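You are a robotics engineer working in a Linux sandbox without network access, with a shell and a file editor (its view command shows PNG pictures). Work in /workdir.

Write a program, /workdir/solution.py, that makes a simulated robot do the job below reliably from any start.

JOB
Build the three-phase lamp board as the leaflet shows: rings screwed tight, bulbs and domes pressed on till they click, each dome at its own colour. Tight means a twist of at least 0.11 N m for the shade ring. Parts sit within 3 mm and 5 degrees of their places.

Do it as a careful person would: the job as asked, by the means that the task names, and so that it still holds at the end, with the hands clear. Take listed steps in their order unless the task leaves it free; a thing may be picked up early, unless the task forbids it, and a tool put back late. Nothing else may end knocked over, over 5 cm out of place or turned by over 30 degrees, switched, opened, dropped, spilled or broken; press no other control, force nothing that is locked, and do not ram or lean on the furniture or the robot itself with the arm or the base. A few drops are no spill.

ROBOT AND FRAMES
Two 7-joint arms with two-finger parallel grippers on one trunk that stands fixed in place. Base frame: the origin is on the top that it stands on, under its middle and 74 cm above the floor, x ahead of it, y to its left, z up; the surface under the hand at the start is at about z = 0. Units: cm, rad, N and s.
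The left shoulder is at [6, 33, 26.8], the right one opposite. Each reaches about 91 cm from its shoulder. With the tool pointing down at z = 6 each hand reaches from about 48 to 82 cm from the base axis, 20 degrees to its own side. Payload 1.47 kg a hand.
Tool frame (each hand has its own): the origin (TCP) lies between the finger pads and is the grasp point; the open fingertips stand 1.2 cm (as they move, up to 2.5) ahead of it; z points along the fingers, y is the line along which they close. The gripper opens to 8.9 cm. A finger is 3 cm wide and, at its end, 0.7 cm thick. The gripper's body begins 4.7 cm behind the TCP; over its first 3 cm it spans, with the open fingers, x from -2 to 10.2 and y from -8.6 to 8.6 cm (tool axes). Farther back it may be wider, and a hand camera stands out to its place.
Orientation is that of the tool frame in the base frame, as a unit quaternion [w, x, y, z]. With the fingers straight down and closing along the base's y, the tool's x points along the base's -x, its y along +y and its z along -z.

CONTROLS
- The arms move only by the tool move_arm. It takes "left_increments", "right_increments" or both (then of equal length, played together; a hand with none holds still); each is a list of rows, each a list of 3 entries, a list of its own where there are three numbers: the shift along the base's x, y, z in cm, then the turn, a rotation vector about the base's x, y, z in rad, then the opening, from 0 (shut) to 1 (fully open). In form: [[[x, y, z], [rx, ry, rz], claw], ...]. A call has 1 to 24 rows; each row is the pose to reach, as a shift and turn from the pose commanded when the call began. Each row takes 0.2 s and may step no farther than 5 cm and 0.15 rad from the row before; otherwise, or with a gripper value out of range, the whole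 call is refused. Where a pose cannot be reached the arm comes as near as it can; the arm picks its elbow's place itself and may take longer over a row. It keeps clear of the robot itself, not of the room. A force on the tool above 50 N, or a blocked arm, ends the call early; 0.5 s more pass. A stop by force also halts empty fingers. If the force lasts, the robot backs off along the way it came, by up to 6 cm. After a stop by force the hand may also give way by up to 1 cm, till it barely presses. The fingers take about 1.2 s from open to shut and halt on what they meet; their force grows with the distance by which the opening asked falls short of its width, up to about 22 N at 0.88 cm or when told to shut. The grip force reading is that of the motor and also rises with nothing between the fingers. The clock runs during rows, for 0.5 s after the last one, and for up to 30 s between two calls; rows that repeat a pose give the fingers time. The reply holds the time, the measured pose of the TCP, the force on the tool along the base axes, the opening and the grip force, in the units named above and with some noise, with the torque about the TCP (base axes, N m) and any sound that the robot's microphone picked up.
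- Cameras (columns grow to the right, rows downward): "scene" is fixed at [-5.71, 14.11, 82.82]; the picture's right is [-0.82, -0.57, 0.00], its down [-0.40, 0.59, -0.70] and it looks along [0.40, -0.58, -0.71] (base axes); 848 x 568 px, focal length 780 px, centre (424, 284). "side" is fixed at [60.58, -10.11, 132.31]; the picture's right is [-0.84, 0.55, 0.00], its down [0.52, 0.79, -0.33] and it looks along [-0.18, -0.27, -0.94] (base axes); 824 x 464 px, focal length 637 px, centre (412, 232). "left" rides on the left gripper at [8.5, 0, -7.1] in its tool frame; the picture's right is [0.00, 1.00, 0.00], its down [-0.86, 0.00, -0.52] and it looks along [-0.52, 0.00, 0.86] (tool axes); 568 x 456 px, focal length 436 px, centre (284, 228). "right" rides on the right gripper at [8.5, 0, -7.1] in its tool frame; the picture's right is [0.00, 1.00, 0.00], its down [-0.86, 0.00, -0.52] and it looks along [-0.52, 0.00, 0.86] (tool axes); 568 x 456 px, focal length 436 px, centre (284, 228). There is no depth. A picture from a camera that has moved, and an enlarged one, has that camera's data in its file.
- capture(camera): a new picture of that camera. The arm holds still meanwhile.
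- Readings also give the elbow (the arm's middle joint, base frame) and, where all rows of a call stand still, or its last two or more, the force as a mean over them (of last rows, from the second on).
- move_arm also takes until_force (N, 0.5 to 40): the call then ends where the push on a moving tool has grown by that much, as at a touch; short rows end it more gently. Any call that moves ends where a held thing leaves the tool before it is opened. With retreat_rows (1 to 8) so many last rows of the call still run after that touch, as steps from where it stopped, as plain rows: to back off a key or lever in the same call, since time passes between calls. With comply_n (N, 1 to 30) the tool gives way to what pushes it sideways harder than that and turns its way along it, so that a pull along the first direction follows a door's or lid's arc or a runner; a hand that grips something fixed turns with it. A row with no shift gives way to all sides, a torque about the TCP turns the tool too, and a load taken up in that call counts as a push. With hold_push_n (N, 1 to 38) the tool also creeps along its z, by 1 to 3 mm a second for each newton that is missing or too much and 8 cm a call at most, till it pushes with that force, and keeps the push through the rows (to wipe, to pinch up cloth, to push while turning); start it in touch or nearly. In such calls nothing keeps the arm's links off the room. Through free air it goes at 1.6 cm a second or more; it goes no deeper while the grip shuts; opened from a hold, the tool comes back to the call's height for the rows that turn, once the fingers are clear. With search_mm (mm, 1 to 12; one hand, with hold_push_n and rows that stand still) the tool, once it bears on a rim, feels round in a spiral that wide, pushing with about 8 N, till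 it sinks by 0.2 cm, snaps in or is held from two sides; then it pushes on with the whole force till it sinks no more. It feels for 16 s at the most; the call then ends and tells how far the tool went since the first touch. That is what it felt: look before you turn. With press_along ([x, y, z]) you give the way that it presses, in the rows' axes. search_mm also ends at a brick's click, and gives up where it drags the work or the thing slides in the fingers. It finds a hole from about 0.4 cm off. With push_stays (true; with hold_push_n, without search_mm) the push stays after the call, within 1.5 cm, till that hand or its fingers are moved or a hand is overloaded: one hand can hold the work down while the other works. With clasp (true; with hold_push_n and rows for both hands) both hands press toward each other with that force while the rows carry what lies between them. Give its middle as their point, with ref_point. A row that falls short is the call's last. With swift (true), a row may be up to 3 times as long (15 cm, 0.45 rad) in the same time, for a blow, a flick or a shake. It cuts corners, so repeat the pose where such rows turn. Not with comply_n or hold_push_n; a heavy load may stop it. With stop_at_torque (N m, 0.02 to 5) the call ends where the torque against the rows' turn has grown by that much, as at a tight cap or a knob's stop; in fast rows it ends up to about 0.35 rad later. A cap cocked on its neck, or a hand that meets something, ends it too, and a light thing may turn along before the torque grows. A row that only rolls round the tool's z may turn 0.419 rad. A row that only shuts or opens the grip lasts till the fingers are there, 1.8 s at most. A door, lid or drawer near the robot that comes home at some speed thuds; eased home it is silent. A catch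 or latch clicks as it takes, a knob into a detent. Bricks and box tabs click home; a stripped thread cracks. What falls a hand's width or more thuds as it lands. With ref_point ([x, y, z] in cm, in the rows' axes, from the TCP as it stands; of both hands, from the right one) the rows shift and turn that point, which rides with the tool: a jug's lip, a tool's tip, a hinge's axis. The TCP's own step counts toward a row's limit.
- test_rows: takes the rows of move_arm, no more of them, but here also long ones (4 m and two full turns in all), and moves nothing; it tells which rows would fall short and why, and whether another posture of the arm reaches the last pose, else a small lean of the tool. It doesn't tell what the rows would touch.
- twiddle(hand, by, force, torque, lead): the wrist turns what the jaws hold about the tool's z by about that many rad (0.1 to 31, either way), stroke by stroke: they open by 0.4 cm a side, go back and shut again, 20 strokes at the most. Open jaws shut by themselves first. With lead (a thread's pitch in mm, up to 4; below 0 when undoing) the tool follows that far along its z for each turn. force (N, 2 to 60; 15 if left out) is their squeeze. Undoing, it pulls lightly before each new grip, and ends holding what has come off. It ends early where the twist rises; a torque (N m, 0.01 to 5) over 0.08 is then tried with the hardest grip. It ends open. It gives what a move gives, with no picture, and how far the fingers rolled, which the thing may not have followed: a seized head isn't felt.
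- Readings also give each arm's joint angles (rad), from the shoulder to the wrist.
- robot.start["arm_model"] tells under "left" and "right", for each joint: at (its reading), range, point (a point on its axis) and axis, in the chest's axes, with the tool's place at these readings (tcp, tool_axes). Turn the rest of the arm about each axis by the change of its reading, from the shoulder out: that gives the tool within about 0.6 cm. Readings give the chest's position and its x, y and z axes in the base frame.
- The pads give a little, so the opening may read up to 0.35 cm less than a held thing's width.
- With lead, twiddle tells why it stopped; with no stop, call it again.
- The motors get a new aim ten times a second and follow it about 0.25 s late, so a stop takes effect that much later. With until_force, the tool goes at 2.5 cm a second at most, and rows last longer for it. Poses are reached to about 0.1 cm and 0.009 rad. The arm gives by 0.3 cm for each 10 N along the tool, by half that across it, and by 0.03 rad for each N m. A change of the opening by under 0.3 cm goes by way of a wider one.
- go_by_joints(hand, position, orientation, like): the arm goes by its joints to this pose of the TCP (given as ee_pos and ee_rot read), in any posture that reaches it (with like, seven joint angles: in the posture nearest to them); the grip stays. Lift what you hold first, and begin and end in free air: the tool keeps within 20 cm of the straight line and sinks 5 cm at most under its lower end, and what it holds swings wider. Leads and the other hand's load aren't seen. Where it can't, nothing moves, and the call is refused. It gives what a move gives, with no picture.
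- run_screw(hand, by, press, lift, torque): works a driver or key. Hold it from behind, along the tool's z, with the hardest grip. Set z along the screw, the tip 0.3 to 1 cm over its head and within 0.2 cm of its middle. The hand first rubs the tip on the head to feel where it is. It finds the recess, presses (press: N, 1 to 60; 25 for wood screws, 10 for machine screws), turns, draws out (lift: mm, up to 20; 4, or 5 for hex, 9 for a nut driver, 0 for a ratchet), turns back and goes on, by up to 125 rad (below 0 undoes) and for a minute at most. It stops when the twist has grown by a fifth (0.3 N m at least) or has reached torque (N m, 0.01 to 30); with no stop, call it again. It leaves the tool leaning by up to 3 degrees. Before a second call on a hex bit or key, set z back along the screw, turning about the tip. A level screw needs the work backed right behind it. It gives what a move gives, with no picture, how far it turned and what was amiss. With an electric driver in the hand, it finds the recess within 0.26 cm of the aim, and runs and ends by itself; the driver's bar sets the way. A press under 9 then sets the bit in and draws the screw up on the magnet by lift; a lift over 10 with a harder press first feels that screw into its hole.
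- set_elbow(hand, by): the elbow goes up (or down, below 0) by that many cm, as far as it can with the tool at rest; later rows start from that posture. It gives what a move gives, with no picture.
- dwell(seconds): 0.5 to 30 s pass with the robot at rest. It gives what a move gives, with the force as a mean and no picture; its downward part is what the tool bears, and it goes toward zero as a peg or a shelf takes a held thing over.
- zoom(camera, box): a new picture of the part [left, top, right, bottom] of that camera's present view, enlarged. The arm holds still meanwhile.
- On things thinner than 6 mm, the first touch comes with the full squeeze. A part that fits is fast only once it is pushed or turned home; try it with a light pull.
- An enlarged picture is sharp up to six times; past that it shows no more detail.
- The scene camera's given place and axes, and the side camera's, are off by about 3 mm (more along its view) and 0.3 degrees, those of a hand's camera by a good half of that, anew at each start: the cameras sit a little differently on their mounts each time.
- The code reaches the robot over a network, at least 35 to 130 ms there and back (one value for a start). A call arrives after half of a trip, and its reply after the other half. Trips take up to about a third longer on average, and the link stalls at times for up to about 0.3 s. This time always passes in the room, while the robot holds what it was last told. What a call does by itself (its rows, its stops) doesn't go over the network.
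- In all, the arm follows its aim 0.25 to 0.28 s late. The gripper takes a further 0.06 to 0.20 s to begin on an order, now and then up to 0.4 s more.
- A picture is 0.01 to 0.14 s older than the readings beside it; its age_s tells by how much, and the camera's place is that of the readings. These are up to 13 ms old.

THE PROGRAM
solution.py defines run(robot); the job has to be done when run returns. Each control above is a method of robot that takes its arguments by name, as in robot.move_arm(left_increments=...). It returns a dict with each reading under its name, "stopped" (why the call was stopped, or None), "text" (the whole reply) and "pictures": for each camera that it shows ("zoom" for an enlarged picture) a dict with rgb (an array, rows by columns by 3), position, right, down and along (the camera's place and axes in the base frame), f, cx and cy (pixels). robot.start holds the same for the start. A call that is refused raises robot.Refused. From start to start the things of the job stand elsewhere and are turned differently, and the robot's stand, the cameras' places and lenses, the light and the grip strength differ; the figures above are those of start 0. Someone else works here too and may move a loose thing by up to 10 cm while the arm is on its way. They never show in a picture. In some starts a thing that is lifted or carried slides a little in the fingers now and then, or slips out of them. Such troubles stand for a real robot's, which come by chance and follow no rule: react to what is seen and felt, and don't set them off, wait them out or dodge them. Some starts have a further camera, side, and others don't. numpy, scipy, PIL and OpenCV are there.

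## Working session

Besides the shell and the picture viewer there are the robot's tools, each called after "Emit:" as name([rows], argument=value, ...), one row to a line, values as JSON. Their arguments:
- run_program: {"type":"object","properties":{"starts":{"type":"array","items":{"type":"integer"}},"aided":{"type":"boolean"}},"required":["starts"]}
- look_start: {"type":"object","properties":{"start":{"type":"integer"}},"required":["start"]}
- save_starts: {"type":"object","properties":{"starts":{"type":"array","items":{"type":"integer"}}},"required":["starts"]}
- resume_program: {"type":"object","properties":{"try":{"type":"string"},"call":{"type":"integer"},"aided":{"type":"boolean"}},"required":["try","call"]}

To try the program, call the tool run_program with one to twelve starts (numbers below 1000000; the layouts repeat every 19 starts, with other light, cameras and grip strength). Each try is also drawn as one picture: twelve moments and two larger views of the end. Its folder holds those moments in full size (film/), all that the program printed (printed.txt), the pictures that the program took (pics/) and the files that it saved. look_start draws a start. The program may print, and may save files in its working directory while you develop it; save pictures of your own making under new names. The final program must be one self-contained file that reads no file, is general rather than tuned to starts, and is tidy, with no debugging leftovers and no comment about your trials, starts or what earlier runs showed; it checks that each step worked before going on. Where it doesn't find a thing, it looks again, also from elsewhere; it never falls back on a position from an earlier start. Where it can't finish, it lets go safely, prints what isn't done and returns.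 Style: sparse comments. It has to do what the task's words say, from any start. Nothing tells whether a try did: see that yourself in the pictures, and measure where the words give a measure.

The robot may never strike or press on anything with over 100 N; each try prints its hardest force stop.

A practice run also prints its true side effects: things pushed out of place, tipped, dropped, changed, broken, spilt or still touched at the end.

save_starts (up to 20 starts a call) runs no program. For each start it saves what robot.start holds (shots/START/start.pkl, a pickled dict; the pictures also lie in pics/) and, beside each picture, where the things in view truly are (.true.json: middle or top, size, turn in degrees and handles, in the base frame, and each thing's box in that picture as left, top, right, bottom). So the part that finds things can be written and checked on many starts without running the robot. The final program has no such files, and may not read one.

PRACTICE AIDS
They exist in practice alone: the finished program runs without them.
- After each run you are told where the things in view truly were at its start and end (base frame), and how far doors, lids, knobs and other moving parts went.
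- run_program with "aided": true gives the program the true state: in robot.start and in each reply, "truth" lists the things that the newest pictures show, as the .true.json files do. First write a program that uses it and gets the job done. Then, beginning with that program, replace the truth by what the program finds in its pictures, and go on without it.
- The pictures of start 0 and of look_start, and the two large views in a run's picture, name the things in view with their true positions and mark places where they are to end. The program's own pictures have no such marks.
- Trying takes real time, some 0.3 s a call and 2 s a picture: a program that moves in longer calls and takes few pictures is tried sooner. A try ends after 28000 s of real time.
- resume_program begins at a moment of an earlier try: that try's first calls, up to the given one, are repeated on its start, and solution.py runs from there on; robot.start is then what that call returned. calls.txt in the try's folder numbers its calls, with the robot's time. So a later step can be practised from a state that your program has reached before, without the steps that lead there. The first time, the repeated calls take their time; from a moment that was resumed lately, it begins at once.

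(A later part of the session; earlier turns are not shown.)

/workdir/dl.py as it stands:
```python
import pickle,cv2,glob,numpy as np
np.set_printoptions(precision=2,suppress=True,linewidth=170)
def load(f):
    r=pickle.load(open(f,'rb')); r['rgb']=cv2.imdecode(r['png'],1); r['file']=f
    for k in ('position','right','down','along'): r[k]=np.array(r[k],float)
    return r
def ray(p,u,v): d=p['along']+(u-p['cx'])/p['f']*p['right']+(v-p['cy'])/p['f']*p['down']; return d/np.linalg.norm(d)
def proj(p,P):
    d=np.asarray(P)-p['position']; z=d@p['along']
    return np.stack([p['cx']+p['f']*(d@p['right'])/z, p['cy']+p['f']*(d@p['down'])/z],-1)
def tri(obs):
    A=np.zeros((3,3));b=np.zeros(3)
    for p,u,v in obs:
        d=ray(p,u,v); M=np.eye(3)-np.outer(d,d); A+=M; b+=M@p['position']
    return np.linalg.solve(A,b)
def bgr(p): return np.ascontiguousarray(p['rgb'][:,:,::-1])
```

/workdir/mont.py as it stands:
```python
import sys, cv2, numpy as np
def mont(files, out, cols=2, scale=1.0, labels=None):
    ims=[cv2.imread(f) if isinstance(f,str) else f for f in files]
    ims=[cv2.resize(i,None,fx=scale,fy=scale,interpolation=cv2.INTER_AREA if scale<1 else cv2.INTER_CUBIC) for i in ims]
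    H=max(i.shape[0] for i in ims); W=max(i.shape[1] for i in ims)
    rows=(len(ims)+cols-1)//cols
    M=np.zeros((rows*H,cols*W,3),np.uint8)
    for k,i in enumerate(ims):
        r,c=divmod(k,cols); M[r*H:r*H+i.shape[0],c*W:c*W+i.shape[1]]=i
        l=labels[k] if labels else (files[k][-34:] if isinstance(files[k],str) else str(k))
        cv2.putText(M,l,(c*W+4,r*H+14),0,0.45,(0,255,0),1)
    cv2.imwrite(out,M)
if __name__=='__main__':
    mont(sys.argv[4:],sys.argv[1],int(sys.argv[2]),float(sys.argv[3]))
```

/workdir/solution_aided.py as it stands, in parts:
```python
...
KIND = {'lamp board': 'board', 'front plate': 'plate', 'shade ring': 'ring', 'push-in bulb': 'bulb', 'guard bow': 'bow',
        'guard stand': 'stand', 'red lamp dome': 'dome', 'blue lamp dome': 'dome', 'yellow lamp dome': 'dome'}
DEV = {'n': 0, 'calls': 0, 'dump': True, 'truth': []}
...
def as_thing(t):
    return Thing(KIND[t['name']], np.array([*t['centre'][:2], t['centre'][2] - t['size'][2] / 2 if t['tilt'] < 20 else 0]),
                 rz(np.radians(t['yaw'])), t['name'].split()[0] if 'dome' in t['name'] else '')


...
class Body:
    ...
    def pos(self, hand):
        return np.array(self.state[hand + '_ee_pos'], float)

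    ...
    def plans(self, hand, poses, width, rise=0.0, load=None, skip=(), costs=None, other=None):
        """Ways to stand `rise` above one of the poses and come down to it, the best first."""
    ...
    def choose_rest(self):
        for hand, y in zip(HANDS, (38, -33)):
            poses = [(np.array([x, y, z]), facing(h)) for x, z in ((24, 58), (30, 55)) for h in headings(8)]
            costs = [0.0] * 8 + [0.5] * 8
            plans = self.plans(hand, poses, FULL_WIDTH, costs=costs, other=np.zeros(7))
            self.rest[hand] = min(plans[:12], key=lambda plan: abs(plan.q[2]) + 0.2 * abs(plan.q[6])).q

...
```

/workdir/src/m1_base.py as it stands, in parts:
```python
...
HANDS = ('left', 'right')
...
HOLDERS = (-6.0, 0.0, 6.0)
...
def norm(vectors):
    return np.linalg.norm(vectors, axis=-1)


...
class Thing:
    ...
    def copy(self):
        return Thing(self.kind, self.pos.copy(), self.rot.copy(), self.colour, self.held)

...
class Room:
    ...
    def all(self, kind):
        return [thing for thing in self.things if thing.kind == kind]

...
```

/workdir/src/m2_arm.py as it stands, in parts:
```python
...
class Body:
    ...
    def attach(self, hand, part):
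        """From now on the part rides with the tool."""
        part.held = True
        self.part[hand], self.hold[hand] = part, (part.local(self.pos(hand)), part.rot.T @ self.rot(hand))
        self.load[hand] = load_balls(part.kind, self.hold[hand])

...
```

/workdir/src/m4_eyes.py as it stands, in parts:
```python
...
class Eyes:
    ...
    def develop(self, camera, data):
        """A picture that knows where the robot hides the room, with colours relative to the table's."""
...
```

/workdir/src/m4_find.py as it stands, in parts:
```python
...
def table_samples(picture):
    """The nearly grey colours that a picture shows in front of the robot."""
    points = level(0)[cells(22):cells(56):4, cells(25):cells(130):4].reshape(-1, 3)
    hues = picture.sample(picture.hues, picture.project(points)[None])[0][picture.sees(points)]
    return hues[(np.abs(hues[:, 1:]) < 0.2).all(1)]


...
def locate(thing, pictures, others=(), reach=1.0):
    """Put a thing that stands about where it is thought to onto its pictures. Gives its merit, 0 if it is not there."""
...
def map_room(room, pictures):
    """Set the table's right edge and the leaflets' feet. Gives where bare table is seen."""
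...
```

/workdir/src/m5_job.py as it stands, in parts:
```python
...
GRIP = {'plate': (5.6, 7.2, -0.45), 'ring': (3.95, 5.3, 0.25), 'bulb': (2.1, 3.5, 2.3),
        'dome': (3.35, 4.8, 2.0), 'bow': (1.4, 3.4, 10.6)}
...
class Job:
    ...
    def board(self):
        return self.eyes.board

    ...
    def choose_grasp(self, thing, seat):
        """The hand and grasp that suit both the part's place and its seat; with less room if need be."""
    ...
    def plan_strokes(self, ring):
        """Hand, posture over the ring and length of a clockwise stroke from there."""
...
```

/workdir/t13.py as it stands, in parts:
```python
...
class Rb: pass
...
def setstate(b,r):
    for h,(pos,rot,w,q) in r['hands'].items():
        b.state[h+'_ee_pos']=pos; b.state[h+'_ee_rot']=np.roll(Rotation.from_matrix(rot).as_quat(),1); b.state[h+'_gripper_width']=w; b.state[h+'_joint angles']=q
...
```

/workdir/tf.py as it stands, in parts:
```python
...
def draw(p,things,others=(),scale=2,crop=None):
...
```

```bash
cd /workdir && cat > t15.py <<'EOF'
from t13 import *
import json
def setup(i):
    r=Rb(); r.start=pickle.load(open(f'shots/{i}/start.pkl','rb')); j=Job(r); T={}
    pics=[j.eyes.develop(c,d) for c,d in r.start['pictures'].items()]
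    j.eyes.bare=map_room(j.room,[p for p in pics if len(table_samples(p))>60]); j.room.unknown=[]
    for f in glob.glob(f'shots/{i}/pics/*.true.json'):
        d=json.load(open(f)); d=d if isinstance(d,list) else d['things']
        for t in d: T[(t['name'],tuple(t['centre']))]=t
    th=[as_thing(t) for t in T.values() if t['name'] in KIND]; th.sort(key=lambda t:t.kind!='board'); th[0].pos[2]=0
    j.room.things[:]=th; j.body.choose_rest(); j.eyes.calibrated={'right'}
    return j
if __name__=='__main__':
  import builtins
  out=[]
  def log(*w): pass
  import tf; tf.log=log
  for i in map(int,sys.argv[1:]):
    j=setup(i); t0=time.time(); out=[]
    steps=[('plate',0.)]+[(k,p) for k in ('ring','bulb','dome') for p in HOLDERS]+[('bow',0.)]
    for k,p in steps:
        seat=j.seat(k,p); c=[t for t in j.room.all(k) if not t.fitted]
        if not c: out.append(k+':none'); continue
        t=min(c,key=lambda t:norm(t.pos-seat.pos))
        try:
            g=j.choose_grasp(t,seat); pitch=np.arcsin(abs(g.hold[1][2,0]))
            out.append(f"{k}:{g.plans[0].hand[0]}{g.score:.1f}"+(f"/p{pitch:.2f}" if pitch>0.01 else '')+('/NARROW%.1f'%g.opening if g.opening<GRIP[k][1] else '')+('/SL' if abs(g.ways[0][:2]).max()>0.01 else ''))
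        except Trouble as e: out.append(f'{k}:FAIL{t.pos}')
        t.pos,t.rot,t.fitted=seat.pos,seat.rot,True
        if k=='ring':
            try: h,q,s=j.plan_strokes(t); out.append(f'({h[0]}{s:.1f})')
            except Trouble: out.append('(FAIL)')
    print(i,round(time.time()-t0),' '.join(out),flush=True)
EOF
(OMP_NUM_THREADS=1 python3 t15.py 0 1 2 3 4 5 6 7 8 9 > /tmp/a.txt 2>&1 &); OMP_NUM_THREADS=1 python3 t15.py 10 11 12 13 14 15 16 17 18 > /tmp/b.txt 2>&1; sleep 15; cat /tmp/a.txt /tmp/b.txt
```

```text
0 3 plate:r2.6 ring:r3.0 (r1.9) ring:r3.5 (r1.9) ring:r1.9/p0.50 (r1.4) bulb:r3.5 bulb:r3.6 bulb:r3.6 dome:r3.5 dome:r3.0 dome:r3.4 bow:r3.6
1 5 plate:l1.9/p0.25 ring:l3.2 (r1.9) ring:l3.1 (r1.9) ring:l2.8 (r1.9) bulb:l3.1 bulb:l3.1 bulb:l2.8 dome:l3.2 dome:r3.0 dome:l2.8 bow:r2.3/p0.25
2 5 plate:l2.5/p0.25 ring:r3.2 (r1.9) ring:r3.3 (r1.9) ring:r2.8/p0.25 (r1.9) bulb:r3.5 bulb:r3.3 bulb:r3.2 dome:r3.6 dome:r3.3 dome:r3.2 bow:r3.2
3 5 plate:l2.5 ring:r3.3 (r1.9) ring:r3.3 (r1.9) ring:l2.9 (r1.9) bulb:r3.3 bulb:r3.4 bulb:r3.3 dome:r3.2 dome:r3.3 dome:r3.2 bow:r3.3
4 4 plate:r1.3/p0.75 ring:r3.3 (r1.9) ring:r3.3 (r1.9) ring:l2.5/p0.25 (r1.9) bulb:r3.4 bulb:r3.4 bulb:r3.5 dome:r3.3 dome:r3.3 dome:r3.4 bow:r3.2
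5 4 plate:l2.5/p0.25 ring:l3.1 (r1.9) ring:l3.1 (r1.9) ring:l3.0 (r1.9) bulb:l3.2 bulb:l3.0 bulb:l2.9 dome:l3.1 dome:l3.1 dome:l3.0 bow:r2.6
6 4 plate:l2.5 ring:l3.2 (r1.9) ring:l3.1 (r1.9) ring:r2.9 (r1.9) bulb:l3.0 bulb:l3.1 bulb:l3.0 dome:r3.1 dome:l3.1 dome:l2.0/p0.25 bow:r2.8
7 5 plate:l2.2 ring:r3.3 (r1.9) ring:l3.1 (r1.9) ring:r3.2 (r1.9) bulb:r3.3 bulb:r3.3 bulb:r3.2 dome:r3.3 dome:r3.2 dome:r1.5/p0.75 bow:r3.4
8 4 plate:l3.0 ring:r3.3 (r1.9) ring:r3.2 (r1.9) ring:r3.1 (r1.9) bulb:r3.3 bulb:r3.3 bulb:r3.1 dome:r3.3 dome:r3.3 dome:r3.1 bow:r3.0
9 4 plate:l1.5 ring:r3.6 (r1.9) ring:r3.4 (r1.9) ring:r3.3 (r1.9) bulb:r3.6 bulb:r3.5 bulb:r2.4/p0.50 dome:r3.6 dome:l3.0 dome:r3.4 bow:r3.1
10 4 plate:l3.1 ring:r3.6 (r1.9) ring:r3.3 (r1.9) ring:r3.1 (r1.9) bulb:r3.5 bulb:r3.3 bulb:r3.2 dome:r3.6 dome:r3.3 dome:r3.2 bow:r2.7
11 5 plate:l1.9 ring:r3.3 (r1.9) ring:r3.1 (r1.9) ring:l3.0 (r1.9) bulb:r3.3 bulb:r3.2 bulb:r3.0 dome:r3.3 dome:r0.6/p0.75 dome:l3.0 bow:r2.9
12 4 plate:l3.1 ring:r3.6 (r1.9) ring:r3.3 (r1.9) ring:r3.1 (r1.9) bulb:r3.5 bulb:r3.3 bulb:r3.2 dome:r3.6 dome:r3.3 dome:r3.2 bow:r3.3
13 4 plate:l2.0 ring:l3.1 (r1.9) ring:r3.1 (r1.9) ring:r2.1/p0.50 (r1.9) bulb:l3.1 bulb:l2.9 bulb:l3.1 dome:r3.1 dome:l3.1 dome:r2.9 bow:r2.7
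14 5 plate:l1.9/p0.25 ring:l3.2 (r1.9) ring:l3.1 (r1.9) ring:r2.9 (r1.9) bulb:l3.1 bulb:l3.0 bulb:r2.5 dome:l3.2 dome:l3.1 dome:r2.9 bow:r2.6
15 4 plate:r0.6/p0.75 ring:r3.3 (r1.9) ring:r3.0 (r1.9) ring:r1.7/p0.50 (r1.9) bulb:r3.4 bulb:r3.3 bulb:r3.4 dome:r3.3 dome:r3.3 dome:r3.3 bow:r3.3
16 5 plate:l1.5 ring:r3.1 (r1.9) ring:r3.1 (r1.9) ring:l1.3/p0.75 (r1.9) bulb:l3.2 bulb:l3.1 bulb:l3.0 dome:r3.1 dome:r3.1 dome:r3.0 bow:r2.6
17 4 plate:l3.0 ring:r3.1 (r1.9) ring:r3.3 (r1.9) ring:r3.1 (r1.9) bulb:r3.3 bulb:r3.4 bulb:r3.3 dome:r3.2 dome:r3.3 dome:r3.3 bow:r3.2
18 4 plate:l2.8 ring:r3.5 (r1.9) ring:r3.2 (r1.9) ring:r3.1 (r1.9) bulb:r3.5 bulb:r3.2 bulb:r3.2 dome:r3.5 dome:r3.2 dome:r3.2 bow:r2.8
```

Emit:
run_program(starts=[3,8], aided=true)

```text
start 3: the program ran to its end; ended at 659 s after 414 calls; force stops 0; side effects: none; picture: runs/024_start3/film.png
truly, at the start (base frame, cm): lamp board middle [35.1, -22.0, 3.5], turned -94.0 degrees; front plate middle [19.7, -18.5, 1.4], turned -87.0 degrees; guard bow middle [34.2, -40.5, 6.6], turned -10.0 degrees; shade ring middle [12.5, -7.6, 0.6], turned -9.0 degrees; push-in bulb middle [50.7, -12.7, 2.3], turned -117.0 degrees; red lamp dome middle [40.2, 8.6, 2.9], turned 128.0 degrees; shade ring middle [28.1, -1.8, 0.6], turned 53.0 degrees; push-in bulb middle [50.5, -18.1, 2.3], turned -95.0 degrees; yellow lamp dome middle [55.0, 8.1, 2.9], turned -153.0 degrees; shade ring middle [46.1, 1.2, 0.6], turned -117.0 degrees; push-in bulb middle [43.2, -22.2, 2.3], turned 180.0 degrees; blue lamp dome middle [22.3, 5.1, 2.9], turned -99.0 degrees; guard stand middle [34.2, -40.5, 1.8], turned -10.0 degrees; lamp board leaflet middle [63.4, -19.5, 13.3], turned -90.0 degrees; bulb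 block middle [45.6, -17.3, 0.7], turned -85.0 degrees; fan regulator middle [45.0, 24.3, 2.0], turned -90.0 degrees
truly, at the end (base frame, cm): lamp board middle [35.1, -22.0, 3.5], turned -94.0 degrees; front plate middle [22.0, 46.3, 3.4], turned 13.0 degrees; guard bow middle [34.2, -40.5, 6.6], turned -10.0 degrees; shade ring middle [12.5, -7.6, 0.6], turned -9.0 degrees; push-in bulb middle [50.7, -12.7, 2.3], turned -117.0 degrees; red lamp dome middle [40.2, 8.6, 2.9], turned 128.0 degrees; shade ring middle [28.1, -1.8, 0.6], turned 53.0 degrees; push-in bulb middle [50.5, -18.1, 2.3], turned -95.0 degrees; yellow lamp dome middle [55.0, 8.1, 2.9], turned -153.0 degrees; shade ring middle [46.1, 1.2, 0.6], turned -117.0 degrees; push-in bulb middle [43.2, -22.2, 2.3], turned 180.0 degrees; blue lamp dome middle [22.3, 5.1, 2.9], turned -99.0 degrees; fan regulator middle [45.0, 24.3, 2.0], turned -90.0 degrees; fuse holder middle [35.5, 17.0, 0.9], turned -87.0 degrees; clip-in socket middle [35.5, 24.3, 0.8], turned -93.0 degrees; neon indicator middle [26.0, 17.0, 1.1], turned -94.0 degrees
Trying again: stopped in row 6 (left hand): the held thing left the tool; the commanded pose is now the measured one
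Trying again: the board keeps moving
Trying again: stopped (left hand): the held thing left the tool; the commanded pose is now the measured one
Trying again: no  plate is in sight
Trying again: no  plate is in sight
Trying again: the arm took another posture than planned
Trying again: no  plate is in sight
Trying again: no  plate is in sight
Not done: fit the plate at +0 cm along the board
Not done: fit the ring at -6 cm along the board
Not done: tighten the ring at -6 cm along the board
Not done: fit the ring at +0 cm along the board
Not done: tighten the ring at +0 cm along the board
Not done: fit the ring at +6 cm along the board
Not done: tighten the ring at +6 cm along the board
Not done: fit the bulb at -6 cm along the board
Not done: fit the bulb at +0 cm along the board
Not done: fit the bulb at +6 cm along the board
Not done: fit the dome at -6 cm along the board
Not done: fit the dome at +0 cm along the board
Not done: fit the dome at +6 cm along the board
Not done: fit the bow at +0 cm along the board

start 8: the program ran to its end; ended at 1042 s after 634 calls; force stops 0; side effects: none; picture: runs/024_start8/film.png
truly, at the start (base frame, cm): lamp board middle [34.6, -21.2, 3.5], turned -93.0 degrees; front plate middle [20.7, -18.5, 1.4], turned -82.0 degrees; guard bow middle [32.7, -38.6, 6.6], turned -3.0 degrees; shade ring middle [23.1, 1.8, 0.6], turned -177.0 degrees; push-in bulb middle [51.0, -16.7, 2.3], turned 12.0 degrees; red lamp dome middle [35.0, 9.8, 2.9], turned 34.0 degrees; shade ring middle [37.6, -2.5, 0.6], turned 170.0 degrees; push-in bulb middle [43.1, -21.2, 2.3], turned -68.0 degrees; yellow lamp dome middle [45.0, 9.7, 2.9], turned 37.0 degrees; shade ring middle [47.7, -0.9, 0.6], turned 2.0 degrees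; push-in bulb middle [46.6, -28.8, 2.3], turned -32.0 degrees; blue lamp dome middle [13.1, 5.6, 2.9], turned -107.0 degrees; fuse holder middle [35.5, 17.0, 0.9], turned -87.0 degrees; guard stand middle [32.7, -38.6, 1.8], turned -3.0 degrees; neon indicator middle [26.0, 17.0, 1.1], turned -94.0 degrees; bulb block middle [45.6, -15.7, 0.7], turned -84.0 degrees
truly, at the end (base frame, cm): lamp board middle [34.6, -21.2, 3.5], turned -93.0 degrees; front plate middle [21.0, -18.7, 1.4], turned -83.0 degrees; guard bow middle [32.7, -38.6, 6.6], turned -3.0 degrees; shade ring middle [23.1, 1.8, 0.6], turned -177.0 degrees; push-in bulb middle [51.0, -16.7, 2.3], turned 12.0 degrees; red lamp dome middle [35.0, 9.8, 2.9], turned 34.0 degrees; shade ring middle [37.6, -2.5, 0.6], turned 170.0 degrees; push-in bulb middle [43.1, -21.2, 2.3], turned -68.0 degrees; yellow lamp dome middle [45.0, 9.7, 2.9], turned 37.0 degrees; shade ring middle [47.7, -0.9, 0.6], turned 2.0 degrees; push-in bulb middle [46.6, -28.8, 2.3], turned -32.0 degrees; blue lamp dome middle [13.1, 5.6, 2.9], turned -107.0 degrees; 6 A stock carton lid middle [10.0, -66.3, 47.2], turned to -0.0 degrees (shut 0.0, open 170.0); stock carton middle [10.0, -67.0, 44.0], turned -180.0 degrees
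truly, parts that move: 6 A stock carton lid turns from 0 (shut) to 170 (open) degrees: -0 at the start, -0 to -0 on the way, -0 at the end
Trying again: the left camera does not show the board as it should
Trying again: the board keeps moving
Trying again: the board keeps moving
Trying again: the board keeps moving
Trying again: the board keeps moving
Trying again: the board keeps moving
Trying again: the board keeps moving
Trying again: the board keeps moving
Not done: fit the plate at +0 cm along the board
Not done: fit the ring at -6 cm along the board
Not done: tighten the ring at -6 cm along the board
Not done: fit the ring at +0 cm along the board
Not done: tighten the ring at +0 cm along the board
Not done: fit the ring at +6 cm along the board
Not done: tighten the ring at +6 cm along the board
Not done: fit the bulb at -6 cm along the board
Not done: fit the bulb at +0 cm along the board
Not done: fit the bulb at +6 cm along the board
Not done: fit the dome at -6 cm along the board
Not done: fit the dome at +0 cm along the board
Not done: fit the dome at +6 cm along the board
Not done: fit the bow at +0 cm along the board
```

```bash
cd /workdir && cut -c1-230 runs/024_start3/log.txt | head -70; echo; cut -c1-230 runs/024_start8/log.txt | sed -n 18,45p
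```

```text
[0 0s] STEP explore ()
[0 0s]   room -46.75 73.3 [[-41.5, 1.8, 54.3], [-45.5, -43.8, 63.8], [-44.5, -41.8, 61.3], [-42.5, -40.8, 55.6], [15.0, 16.5, 61.8], [15.8, 17.8, 59.6], [17.0, 18.5, 58.3], [17.8, 19.0, 54.6], [18.2, 21.8, 52.3], [21.0, 23.5, 50.3
[16 25s]   room -46.75 73.3 [[-41.5, 1.8, 54.3], [-45.5, -43.8, 63.8], [-44.5, -41.5, 61.6], [-42.2, -40.8, 55.6], [15.0, 23.8, 63.3], [23.0, 28.5, 52.3], [27.8, 70.2, 44.0]]
[29 51s]   calibrated right 4 [ 0.05  0.05 -0.07] [-0.21 -0.05  0.04] 0.97 board [ 35.1  -22.01   0.  ] yaw -93.4 tilt 0.0 | err [-0.   -0.01 -0.  ] yaw -94.0 tilt 0
[29 51s]   labels {-6.0: 'red', 0.0: 'yellow', 6.0: 'blue'}
[29 51s]   stock plate [ 19.72 -18.62   1.2 ] yaw 92.7 tilt 0.0 | err [ 0.02 -0.12  0.  ] yaw -87.0 tilt 0
[29 51s]   stock stand [ 34.21 -40.61   0.  ] yaw 170.2 tilt 0.0 | err [ 0.01 -0.11 -0.  ] yaw -10.0 tilt 0
[29 51s]   stock reddome [40.16  8.58  0.  ] yaw 0.0 tilt 0.0 | err [-0.04 -0.02 -0.05] yaw 128.0 tilt 0
[29 51s]   stock yellowdome [54.9   8.06  0.  ] yaw 0.0 tilt 0.0 | err [-0.1  -0.04 -0.05] yaw -153.0 tilt 0
[29 51s]   stock bluedome [22.11  5.05  0.  ] yaw 0.0 tilt 0.0 | err [-0.19 -0.05 -0.05] yaw -99.0 tilt 0
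[29 51s]   stock bulb [ 50.64 -12.77   0.  ] yaw 0.0 tilt 0.0 | err [-0.06 -0.07  0.03] yaw -117.0 tilt 0
[29 51s]   stock bulb [ 50.46 -18.17   0.  ] yaw 0.0 tilt 0.0 | err [-0.04 -0.07  0.03] yaw -95.0 tilt 0
[29 51s]   stock bulb [ 43.14 -22.3    0.  ] yaw 0.0 tilt 0.0 | err [-0.06 -0.1   0.03] yaw 180.0 tilt 0
[29 51s]   stock ring [12.45 -7.77  0.  ] yaw 0.0 tilt 0.0 | err [-0.05 -0.17  0.  ] yaw -9.0 tilt 0
[29 51s]   stock ring [45.98  1.08  0.  ] yaw 0.0 tilt 0.0 | err [-0.12 -0.12  0.  ] yaw -117.0 tilt 0
[29 51s]   stock ring [28.02 -1.92  0.  ] yaw 0.0 tilt 0.0 | err [-0.08 -0.12  0.  ] yaw 53.0 tilt 0
[29 51s]   stock bow [ 34.25 -40.57   0.45] yaw 170.0 tilt 0.0 | err [ 0.05 -0.07 -0.  ] yaw -10.0 tilt 0
[29 51s] STEP fit ('plate', 0.0)
[29 51s]   grasp plate [ 19.72 -18.62   1.2 ] left 2.3 [0.   0.   1.71] 7.2 [0. 0. 1.] [ 1.31  0.29 -0.    1.9   0.    0.95 -0.21]
[46 86s]   calibrated left 4 [-0.18  0.05  0.21] [-0.05  0.27 -0.26] 0.97 board [ 35.07 -22.08   0.  ] yaw -93.3 tilt 0.0 | err [-0.03 -0.08 -0.  ] yaw -94.0 tilt 0
[50 92s]   refine (np.float64(0.97), 0.7, np.float64(1.0), array([0.01, 0.03, 0.02])) plate [ 19.68 -18.61   1.2 ] yaw 92.8 tilt 0.0 | err [-0.02 -0.11  0.  ] yaw -87.0 tilt 0
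[53 95s]   confirm (np.float64(0.94), 0.59, np.float64(1.0), array([0.01, 0.01, 0.01])) [-0.01  0.02  0.  ] plate [ 19.68 -18.59   1.2 ] yaw 92.8 tilt 0.0 | err [-0.02 -0.09  0.  ] yaw -87.0 tilt 0
[55 100s]     grip [-0.02  0.07  0.11] F=[-0.3, 0.3, 0.0] Mz=-0.03 w=5.58 z=3.02
[57 103s]        move_arm {'stopped': 'stopped in row 6 (left hand): the held thing left the tool; the commanded pose is now the measured one'}
[57 103s] TROUBLE stopped in row 6 (left hand): the held thing left the tool; the commanded pose is now the measured one
[75 128s]   board (np.float64(0.95), 0.59, np.float64(1.0), array([0.02, 0.02, 0.03])) moved [0.01 0.04 0.  ] board [ 35.08 -22.04   0.  ] yaw -93.1 tilt 0.0 | err [-0.02 -0.04 -0.  ] yaw -94.0 tilt 0
[75 128s]   stock plate [ 20.01 -18.7    1.2 ] yaw 92.8 tilt 0.0 | err [ 0.01 -0.1   0.  ] yaw -87.0 tilt 0
[75 128s]   stock stand [ 34.21 -40.61   0.  ] yaw 170.2 tilt 0.0
[75 128s]   stock reddome [40.13  8.57  0.  ] yaw 0.0 tilt 0.0 | err [-0.07 -0.03 -0.05] yaw 128.0 tilt 0
[75 128s]   stock yellowdome [54.9   8.08  0.  ] yaw 0.0 tilt 0.0 | err [-0.1  -0.02 -0.05] yaw -153.0 tilt 0
[75 128s]   stock bluedome [22.08  5.06  0.  ] yaw 0.0 tilt 0.0 | err [-0.22 -0.04 -0.05] yaw -99.0 tilt 0
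[75 128s]   stock bulb [ 50.65 -12.75   0.  ] yaw 0.0 tilt 0.0 | err [-0.05 -0.05  0.03] yaw -117.0 tilt 0
[75 128s]   stock bulb [ 50.46 -18.16   0.  ] yaw 0.0 tilt 0.0 | err [-0.04 -0.06  0.03] yaw -95.0 tilt 0
[75 128s]   stock bulb [ 43.15 -22.29   0.  ] yaw 0.0 tilt 0.0 | err [-0.05 -0.09  0.03] yaw 180.0 tilt 0
[75 128s]   stock ring [45.99  1.12  0.  ] yaw 0.0 tilt 0.0 | err [-0.11 -0.08  0.  ] yaw -117.0 tilt 0
[75 128s]   stock ring [12.42 -7.79  0.  ] yaw 0.0 tilt 0.0 | err [-0.08 -0.19  0.  ] yaw -9.0 tilt 0
[75 128s]   stock ring [28.02 -1.91  0.  ] yaw 0.0 tilt 0.0 | err [-0.08 -0.11  0.  ] yaw 53.0 tilt 0
[75 128s]   stock bow [ 34.26 -40.58   0.45] yaw 170.0 tilt 0.0 | err [ 0.06 -0.08 -0.  ] yaw -10.0 tilt 0
[75 128s] STEP fit ('plate', 0.0)
[75 128s]   grasp plate [ 20.01 -18.7    1.2 ] left 3.0 [0.   0.   1.71] 7.2 [0. 0. 1.] [ 1.31  0.3  -0.    1.89  0.    0.95 -0.22]
[84 150s]   refine (np.float64(0.97), 0.69, np.float64(1.0), array([0.01, 0.03, 0.02])) plate [ 19.96 -18.68   1.2 ] yaw 92.8 tilt 0.0 | err [-0.04 -0.08  0.  ] yaw -87.0 tilt 0
[86 152s]   confirm (np.float64(0.98), 0.58, np.float64(0.75), array([0.01, 0.01, 0.01])) [-0.02  0.03  0.  ] plate [ 19.94 -18.65   1.2 ] yaw 92.8 tilt 0.0 | err [-0.06 -0.05  0.  ] yaw -87.0 tilt 0
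[88 157s]     grip [ 0.06 -0.05  0.01] F=[-0.1, -0.3, 0.2] Mz=0.02 w=5.6 z=2.92
[92 162s]   board FAILED (np.float64(1.0), 0.12, 0.0, array([0.02, 0.02, 0.04])) board [ 35.08 -22.04   0.  ] yaw -93.1 tilt 0.0 | err [-0.02 -0.04 -0.  ] yaw -94.0 tilt 0
[98 171s]   board (np.float64(0.98), 1.0, np.float64(1.0), array([0.02, 0.02, 0.03])) moved [ 0.07 -0.04  0.  ] board [ 35.15 -22.08   0.  ] yaw -93.4 tilt 0.0 | err [ 0.05 -0.08 -0.  ] yaw -94.0 tilt 0
[104 180s]   board FAILED (np.float64(0.99), 0.11, 0.0, array([0.03, 0.02, 0.04])) board [ 35.15 -22.08   0.  ] yaw -93.4 tilt 0.0 | err [ 0.05 -0.08 -0.  ] yaw -94.0 tilt 0
[110 190s]   board (np.float64(0.98), 1.0, np.float64(1.0), array([0.02, 0.02, 0.03])) moved [-0.01  0.    0.  ] board [ 35.15 -22.08   0.  ] yaw -93.4 tilt 0.0 | err [ 0.05 -0.08 -0.  ] yaw -94.0 tilt 0
[116 201s]   board FAILED (np.float64(1.0), 0.12, 0.0, array([0.03, 0.03, 0.05])) board [ 35.15 -22.08   0.  ] yaw -93.4 tilt 0.0 | err [ 0.05 -0.08 -0.  ] yaw -94.0 tilt 0
[122 211s]   board (np.float64(0.98), 1.0, np.float64(1.0), array([0.02, 0.02, 0.03])) moved [ 0.01 -0.01  0.  ] board [ 35.16 -22.09   0.  ] yaw -93.4 tilt 0.0 | err [ 0.06 -0.09 -0.  ] yaw -94.0 tilt 0
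[128 222s]   board FAILED (np.float64(0.98), 0.12, 0.0, array([0.02, 0.02, 0.04])) board [ 35.16 -22.09   0.  ] yaw -93.4 tilt 0.0 | err [ 0.06 -0.09 -0.  ] yaw -94.0 tilt 0
[134 232s]   board (np.float64(0.98), 1.0, np.float64(1.0), array([0.02, 0.02, 0.03])) moved [0.01 0.03 0.  ] board [ 35.17 -22.05   0.  ] yaw -93.4 tilt 0.0 | err [ 0.07 -0.05 -0.  ] yaw -94.0 tilt 0
[140 242s]   board FAILED (np.float64(0.98), 0.11, 0.0, array([0.03, 0.03, 0.05])) board [ 35.17 -22.05   0.  ] yaw -93.4 tilt 0.0 | err [ 0.07 -0.05 -0.  ] yaw -94.0 tilt 0
[146 253s]   board (np.float64(0.98), 1.0, np.float64(1.0), array([0.02, 0.02, 0.03])) moved [-0.02 -0.04  0.  ] board [ 35.14 -22.09   0.  ] yaw -93.5 tilt 0.0 | err [ 0.04 -0.09 -0.  ] yaw -94.0 tilt 0
[146 253s] TROUBLE the board keeps moving
[157 275s] STEP fit ('plate', 0.0)
[157 275s]   grasp plate [ 19.98 -18.69   1.76] left 3.5 [0.   0.   1.71] 7.2 [0. 0. 1.] [ 1.31  0.3  -0.    1.89  0.01  0.95 -0.23]
[160 277s]   refine (np.float64(0.92), 0.67, np.float64(1.0), array([0.01, 0.04, 0.03])) plate [ 20.06 -19.04   1.76] yaw -87.6 tilt 0.3 | err [ 0.06 -0.34  0.56] yaw -88.0 tilt 0 BIGERR
[164 281s]   confirm (np.float64(0.57), 0.58, np.float64(1.0), array([0.01, 0.02, 0.02])) [0. 0. 0.] plate [ 20.06 -19.04   1.76] yaw -87.6 tilt 0.3 | err [ 0.06 -0.34  0.56] yaw -88.0 tilt 0 BIGERR
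[165 283s]   grasp plate [ 20.06 -19.04   1.76] left 3.4 [0.   0.   1.71] 7.2 [0. 0. 1.] [ 1.31  0.31 -0.    1.88  0.01  0.96 -0.23]
[168 284s]   refine (np.float64(0.9), 0.7, np.float64(1.0), array([0.01, 0.03, 0.03])) plate [ 19.91 -18.88   1.76] yaw -87.4 tilt 0.3 | err [-0.08 -0.18  0.56] yaw -88.0 tilt 0 BIGERR
[171 287s]   confirm (np.float64(0.4), 0.58, np.float64(0.75), array([0.01, 0.02, 0.03])) [0. 0. 0.] plate [ 19.91 -18.88   1.76] yaw -87.4 tilt 0.3 | err [-0.08 -0.18  0.56] yaw -88.0 tilt 0 BIGERR
[173 291s]     grip [-0.03  0.04 -0.06] F=[0.7, -0.8, 0.5] Mz=-0.02 w=5.6 z=3.41
[177 296s]   board FAILED (np.float64(0.99), 0.13, 0.0, array([0.02, 0.02, 0.04])) board [ 35.14 -22.09   0.  ] yaw -93.5 tilt 0.0 | err [ 0.04 -0.09 -0.  ] yaw -94.0 tilt 0
[181 301s]        go_by_joints {'stopped': 'stopped (left hand): the held thing left the tool; the commanded pose is now the measured one', 'heard': 'thud', 'stopped (left hand)': 'the held thing left the tool; the commanded pose 
[181 301s] TROUBLE stopped (left hand): the held thing left the tool; the commanded pose is now the measured one
[195 319s]   board (np.float64(0.89), 0.6, np.float64(1.0), array([0.02, 0.02, 0.03])) moved [-0.04  0.04  0.  ] board [ 35.1  -22.05   0.  ] yaw -93.1 tilt 0.0 | err [ 0.   -0.05 -0.  ] yaw -94.0 tilt 0
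[195 319s]   stock MISSING  plate 1
[195 319s]   stock stand [ 34.2 -40.6   0. ] yaw 170.3 tilt 0.0
[195 319s]   stock reddome [40.18  8.63  0.  ] yaw 0.0 tilt 0.0 | err [-0.02  0.03 -0.05] yaw 128.0 tilt 0
[195 319s]   stock yellowdome [54.9   8.07  0.  ] yaw 0.0 tilt 0.0 | err [-0.1  -0.03 -0.05] yaw -153.0 tilt 0

[27 44s] STEP fit ('plate', 0.0)
[27 44s]   grasp plate [ 20.73 -18.64   1.2 ] left 2.8 [0.   0.   1.71] 7.2 [0. 0. 1.] [ 1.29  0.3  -0.    1.89  0.    0.95 -0.14]
[48 87s]   board (np.float64(0.98), 1.0, np.float64(1.0), array([0.02, 0.02, 0.03])) moved [ 0.08 -0.05  0.  ] board [ 34.72 -21.29   0.  ] yaw -92.6 tilt 0.0 | err [ 0.12 -0.09 -0.  ] yaw -93.0 tilt 0
[68 122s]   board (np.float64(0.98), 1.0, np.float64(1.0), array([0.02, 0.02, 0.03])) moved [-0.    0.01  0.  ] board [ 34.72 -21.28   0.  ] yaw -92.5 tilt 0.0 | err [ 0.12 -0.08 -0.  ] yaw -93.0 tilt 0
[87 157s]   board (np.float64(0.97), 1.0, np.float64(1.0), array([0.02, 0.02, 0.03])) moved [-0.   -0.03  0.  ] board [ 34.72 -21.31   0.  ] yaw -92.6 tilt 0.0 | err [ 0.12 -0.11 -0.  ] yaw -93.0 tilt 0
[87 157s] TROUBLE the left camera does not show the board as it should
[87 157s] STEP fit ('plate', 0.0)
[87 157s]   grasp plate [ 20.73 -18.64   1.2 ] left 2.8 [0.   0.   1.71] 7.2 [0. 0. 1.] [ 1.29  0.3  -0.    1.89  0.    0.95 -0.14]
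[103 184s]   calibrated left 4 [ 0.11 -0.11  0.38] [-0.03 -0.12  0.03] 0.97 board [ 34.7  -21.24   0.  ] yaw -92.5 tilt 0.0 | err [ 0.1  -0.04 -0.  ] yaw -93.0 tilt 0
[106 188s]   refine (np.float64(0.96), 0.7, np.float64(1.0), array([0.01, 0.03, 0.02])) plate [ 20.74 -18.59   1.2 ] yaw 97.7 tilt 0.0 | err [ 0.04 -0.09  0.  ] yaw -82.0 tilt 0
[108 190s]   confirm (np.float64(0.98), 0.57, np.float64(1.0), array([0.01, 0.01, 0.01])) [-0.02 -0.    0.  ] plate [ 20.72 -18.6    1.2 ] yaw 97.7 tilt 0.0 | err [ 0.02 -0.1   0.  ] yaw -82.0 tilt 0
[110 194s]     grip [-0.07 -0.07  0.06] F=[-0.1, 0.4, 0.0] Mz=-0.01 w=5.6 z=2.97
[114 199s]   board FAILED (np.float64(1.0), 0.12, 0.0, array([0.02, 0.02, 0.04])) board [ 34.7  -21.24   0.  ] yaw -92.5 tilt 0.0 | err [ 0.1  -0.04 -0.  ] yaw -93.0 tilt 0
[120 210s]   board (np.float64(0.98), 1.0, np.float64(1.0), array([0.02, 0.02, 0.03])) moved [ 0.03 -0.06  0.  ] board [ 34.72 -21.3    0.  ] yaw -92.6 tilt 0.0 | err [ 0.12 -0.1  -0.  ] yaw -93.0 tilt 0
[126 220s]   board FAILED (np.float64(1.0), 0.11, 0.0, array([0.02, 0.02, 0.04])) board [ 34.72 -21.3    0.  ] yaw -92.6 tilt 0.0 | err [ 0.12 -0.1  -0.  ] yaw -93.0 tilt 0
[132 230s]   board (np.float64(0.98), 1.0, np.float64(1.0), array([0.02, 0.02, 0.03])) moved [ 0.   -0.01  0.  ] board [ 34.72 -21.31   0.  ] yaw -92.6 tilt 0.0 | err [ 0.12 -0.11 -0.  ] yaw -93.0 tilt 0
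[138 240s]   board FAILED (np.float64(1.0), 0.11, 0.0, array([0.02, 0.02, 0.04])) board [ 34.72 -21.31   0.  ] yaw -92.6 tilt 0.0 | err [ 0.12 -0.11 -0.  ] yaw -93.0 tilt 0
[144 250s]   board (np.float64(0.98), 1.0, np.float64(1.0), array([0.02, 0.02, 0.03])) moved [-0.01  0.02  0.  ] board [ 34.72 -21.29   0.  ] yaw -92.6 tilt 0.0 | err [ 0.12 -0.09 -0.  ] yaw -93.0 tilt 0
[150 261s]   board FAILED (np.float64(1.0), 0.11, 0.0, array([0.02, 0.02, 0.04])) board [ 34.72 -21.29   0.  ] yaw -92.6 tilt 0.0 | err [ 0.12 -0.09 -0.  ] yaw -93.0 tilt 0
[156 272s]   board (np.float64(0.98), 1.0, np.float64(1.0), array([0.02, 0.02, 0.03])) moved [ 0.   -0.03  0.  ] board [ 34.72 -21.31   0.  ] yaw -92.5 tilt 0.0 | err [ 0.12 -0.11 -0.  ] yaw -93.0 tilt 0
[162 282s]   board FAILED (np.float64(1.0), 0.1, 0.0, array([0.03, 0.02, 0.05])) board [ 34.72 -21.31   0.  ] yaw -92.5 tilt 0.0 | err [ 0.12 -0.11 -0.  ] yaw -93.0 tilt 0
[168 293s]   board (np.float64(0.98), 1.0, np.float64(1.0), array([0.02, 0.02, 0.03])) moved [0.01 0.03 0.  ] board [ 34.73 -21.28   0.  ] yaw -92.6 tilt 0.0 | err [ 0.13 -0.08 -0.  ] yaw -93.0 tilt 0
[168 293s] TROUBLE the board keeps moving
[177 315s] STEP fit ('plate', 0.0)
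[177 315s]   grasp plate [ 20.73 -18.61   1.18] left 3.7 [0.   0.   1.71] 7.2 [0. 0. 1.] [ 1.29  0.3   0.    1.89 -0.    0.96 -0.13]
[180 317s]   refine (np.float64(0.95), 0.7, np.float64(1.0), array([0.01, 0.03, 0.02])) plate [ 20.79 -18.59   1.18] yaw -82.1 tilt 0.3 | err [ 0.09 -0.09 -0.02] yaw -82.0 tilt 0
[182 319s]   confirm (np.float64(0.98), 0.58, np.float64(1.0), array([0.01, 0.01, 0.02])) [-0.01 -0.    0.  ] plate [ 20.79 -18.6    1.18] yaw -82.1 tilt 0.3 | err [ 0.09 -0.1  -0.02] yaw -82.0 tilt 0
[184 324s]     grip [0.09 0.1  0.05] F=[-0.5, 0.1, -0.1] Mz=-0.01 w=5.6 z=2.94
```

```bash
cd /workdir && grep -h -B3 -A3 'left the tool' runs/023_start13/printed.txt | cut -c1-250 | head -30; sed -n 50,60p runs/024_start3/calls.txt | cut -c1-300; sed -n 172,184p runs/024_start3/calls.txt | cut -c1-300; grep -l 'left the tool' runs/*/printed.txt; ls runs/024_start3 runs/024_start3/film | head -60 | tr '\n' ' '
```

```text
  survey -42 [(-35.2, 6.8, 48.2), (21.8, 66.8, 48.2)] [('board', array([ 31.7, -14.3,   0. ])), ('plate', array([ 15.1, -16. ,   1.2])), ('bow', array([ 28.9 , -33.7 ,   0.45])), ('ring', array([11.1,  2.6,  0. ])), ('bulb', array([42.6,  0.2,  0. ])
STEP fit ['plate', 0.0] 24.4
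  grasp plate [ 15.1 -16.    1.2] left 2.2 [-6.    0.    1.71] [ 1.29  0.06  0.    2.21 -0.    0.87 -0.89]
      [46] move_arm {'stopped': 'stopped in row 6 (left hand): the held thing left the tool; the commanded pose is now the measured one'}
Trying again: stopped in row 6 (left hand): the held thing left the tool; the commanded pose is now the measured one
    [47] trouble F=[1.0, 0.1, -0.3] Mz=-0.01 w=0.0 z=14.98 [([31.7, -14.3, 3.5], -98.0, 0, 0.0)]
      [49] move_arm {'left hand out of reach, approached as far as the arm can': 'row 4 (row 4: the arm would meet the other arm; short by 2.2 cm and 0.0 rad)'}
Traceback (most recent call last):
--
           ~~~~~~~~~^^^^^^^^^^^^^^^^^^^^^^^^^^^^^^^^^^^^^^^^^^^^^^^^^^^^^^^^
  File "solution.py", line 522, in play
    raise Trouble(stopped)
<run_path>.Trouble: stopped in row 6 (left hand): the held thing left the tool; the commanded pose is now the measured one

During handling of the above exception, another exception occurred:

50 92.4 s test_rows
51 92.5 s capture
52 94.6 s move_arm
53 95.4 s move_arm
54 95.5 s capture
55 98.2 s move_arm
56 100.1 s move_arm
57 101.3 s move_arm
58 103.3 s move_arm
59 104.5 s move_arm
60 105.7 s move_arm
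172 280.6 s move_arm
173 280.7 s capture
174 282.7 s move_arm
175 283.6 s move_arm
176 284.4 s go_by_joints
177 284.5 s test_rows
178 284.6 s capture
179 286.4 s move_arm
180 287.3 s move_arm
181 287.4 s capture
182 289.3 s move_arm
183 291.2 s move_arm
184 292.4 s move_arm
runs/023_start13/printed.txt
runs/024_start3/printed.txt
runs/024_start3: calls.txt d001_view.pkl d002_view.pkl d003_view.pkl d004_view.pkl d005_calib.pkl d006_calib.pkl d007_calib.pkl d008_calib.pkl d009_calib.pkl d010_calib.pkl d011_calib.pkl d012_calib.pkl d013_hover_plate.pkl d014_low_plate.pkl d015_view.pkl d016_view.pkl d017_view.pkl d018_view.pkl d019_hover_plate.pkl d020_low_plate.pkl d021_over_plate.pkl d022_view.pkl d023_over_plate.pkl d024_view.pkl d025_over_plate.pkl d026_view.pkl d027_over_plate.pkl d028_view.pkl d029_over_plate.pkl d030_view.pkl d031_hover_plate.pkl d032_low_plate.pkl d033_hover_plate.pkl d034_low_plate.pkl d035_over_plate.pkl d036_view.pkl d037_view.pkl d038_view.pkl d039_view.pkl d040_view.pkl d041_view.pkl d042_view.pkl d043_view.pkl d044_view.pkl d045_view.pkl d046_view.pkl d047_view.pkl d048_view.pkl d049_view.pkl d050_view.pkl d051_view.pkl d052_view.pkl d053_view.pkl d054_view.pkl d055_view.pkl d056_view.pkl d057_view.pkl d058_view.pkl 
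```

View /workdir/runs/024_start3/film.png

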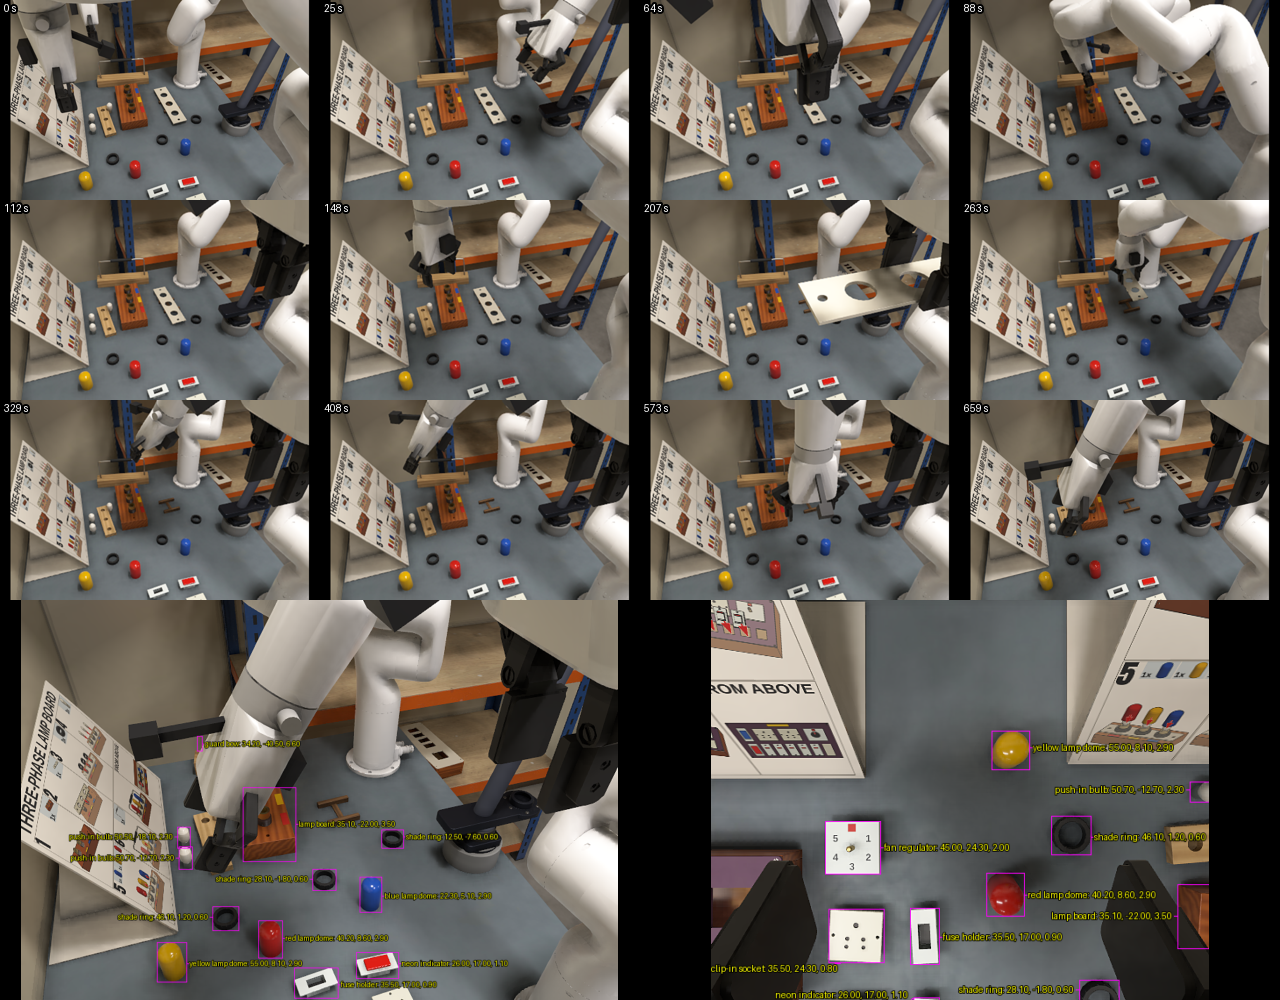

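```bash
cd /workdir && cat > th.py <<'EOF'
# replay of dumped pictures with the state they were taken in
from t13 import *
def job_for(run):
    i=int(run.rstrip('/').split('start')[1])%19
    r=Rb(); r.start=pickle.load(open(f'shots/{i}/start.pkl','rb')); return Job(r)
def replay(j,f,prime=True):
    d=load(f); setstate(j.body,d); DEV['truth']=d['truth']
    for c,m in (d['mounts'] or {}).items(): j.eyes.mounts[c]=m.copy()
    if prime and d['camera'] not in j.eyes.greys:
        for g in sorted(glob.glob(os.path.dirname(f)+'/d*.pkl')):
            if g>=f or len(j.eyes.greys.get(d['camera'],[]))>=9: break
            e=pickle.load(open(g,'rb'))
            if e['camera']==d['camera']: e=load(g); setstate(j.body,e); j.eyes.develop(e['camera'],e)
        setstate(j.body,d)
    th=[Thing(k,p.copy(),r.copy(),c,h) for k,p,r,c,h in d['things']]
    for t in th[1:]: t.fitted=not t.held and t.pos[2]>1.4 and norm((t.pos-th[0].pos)[:2])<7
    j.room.things[:]=[t for t in th if not t.held]
    for h in HANDS: j.body.part[h]=j.body.hold[h]=j.body.load[h]=None
    for t in th:
        if t.held: j.body.attach(min(HANDS,key=lambda h:norm(j.body.pos(h)-t.pos)),t)
    p=j.eyes.develop(d['camera'],d); p.r=d
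    return p
import tf
def log(*w): print(*w)
tf.log=log
EOF
cat > t16.py <<'EOF'
from th import *
run='runs/024_start8'; j=job_for(run); ims=[]
for f in sorted(glob.glob(run+'/d*_calib.pkl'))[4:8]:
    p=replay(j,f); g=j.board.copy(); m=locate(g,[p],j.room.things[1:],1.5); print(f,m,DEV['match']); ims.append(draw(p,[g],j.room.things[1:],1))
mont(ims,'v/a.png',4)
EOF
python3 t16.py
```

```text
runs/024_start8/d009_calib.pkl 0.0 (np.float64(0.62), 1.0, np.float64(1.0), array([0.01, 0.02, 0.02]))
runs/024_start8/d010_calib.pkl 1.0345608861246474 (np.float64(0.73), 0.96, np.float64(1.0), array([0.01, 0.02, 0.02]))
runs/024_start8/d011_calib.pkl 1.0316891022226202 (np.float64(0.73), 1.0, np.float64(1.0), array([0.03, 0.03, 0.05]))
runs/024_start8/d012_calib.pkl 1.0374036547771126 (np.float64(0.74), 0.98, np.float64(1.0), array([0.02, 0.02, 0.03]))
```

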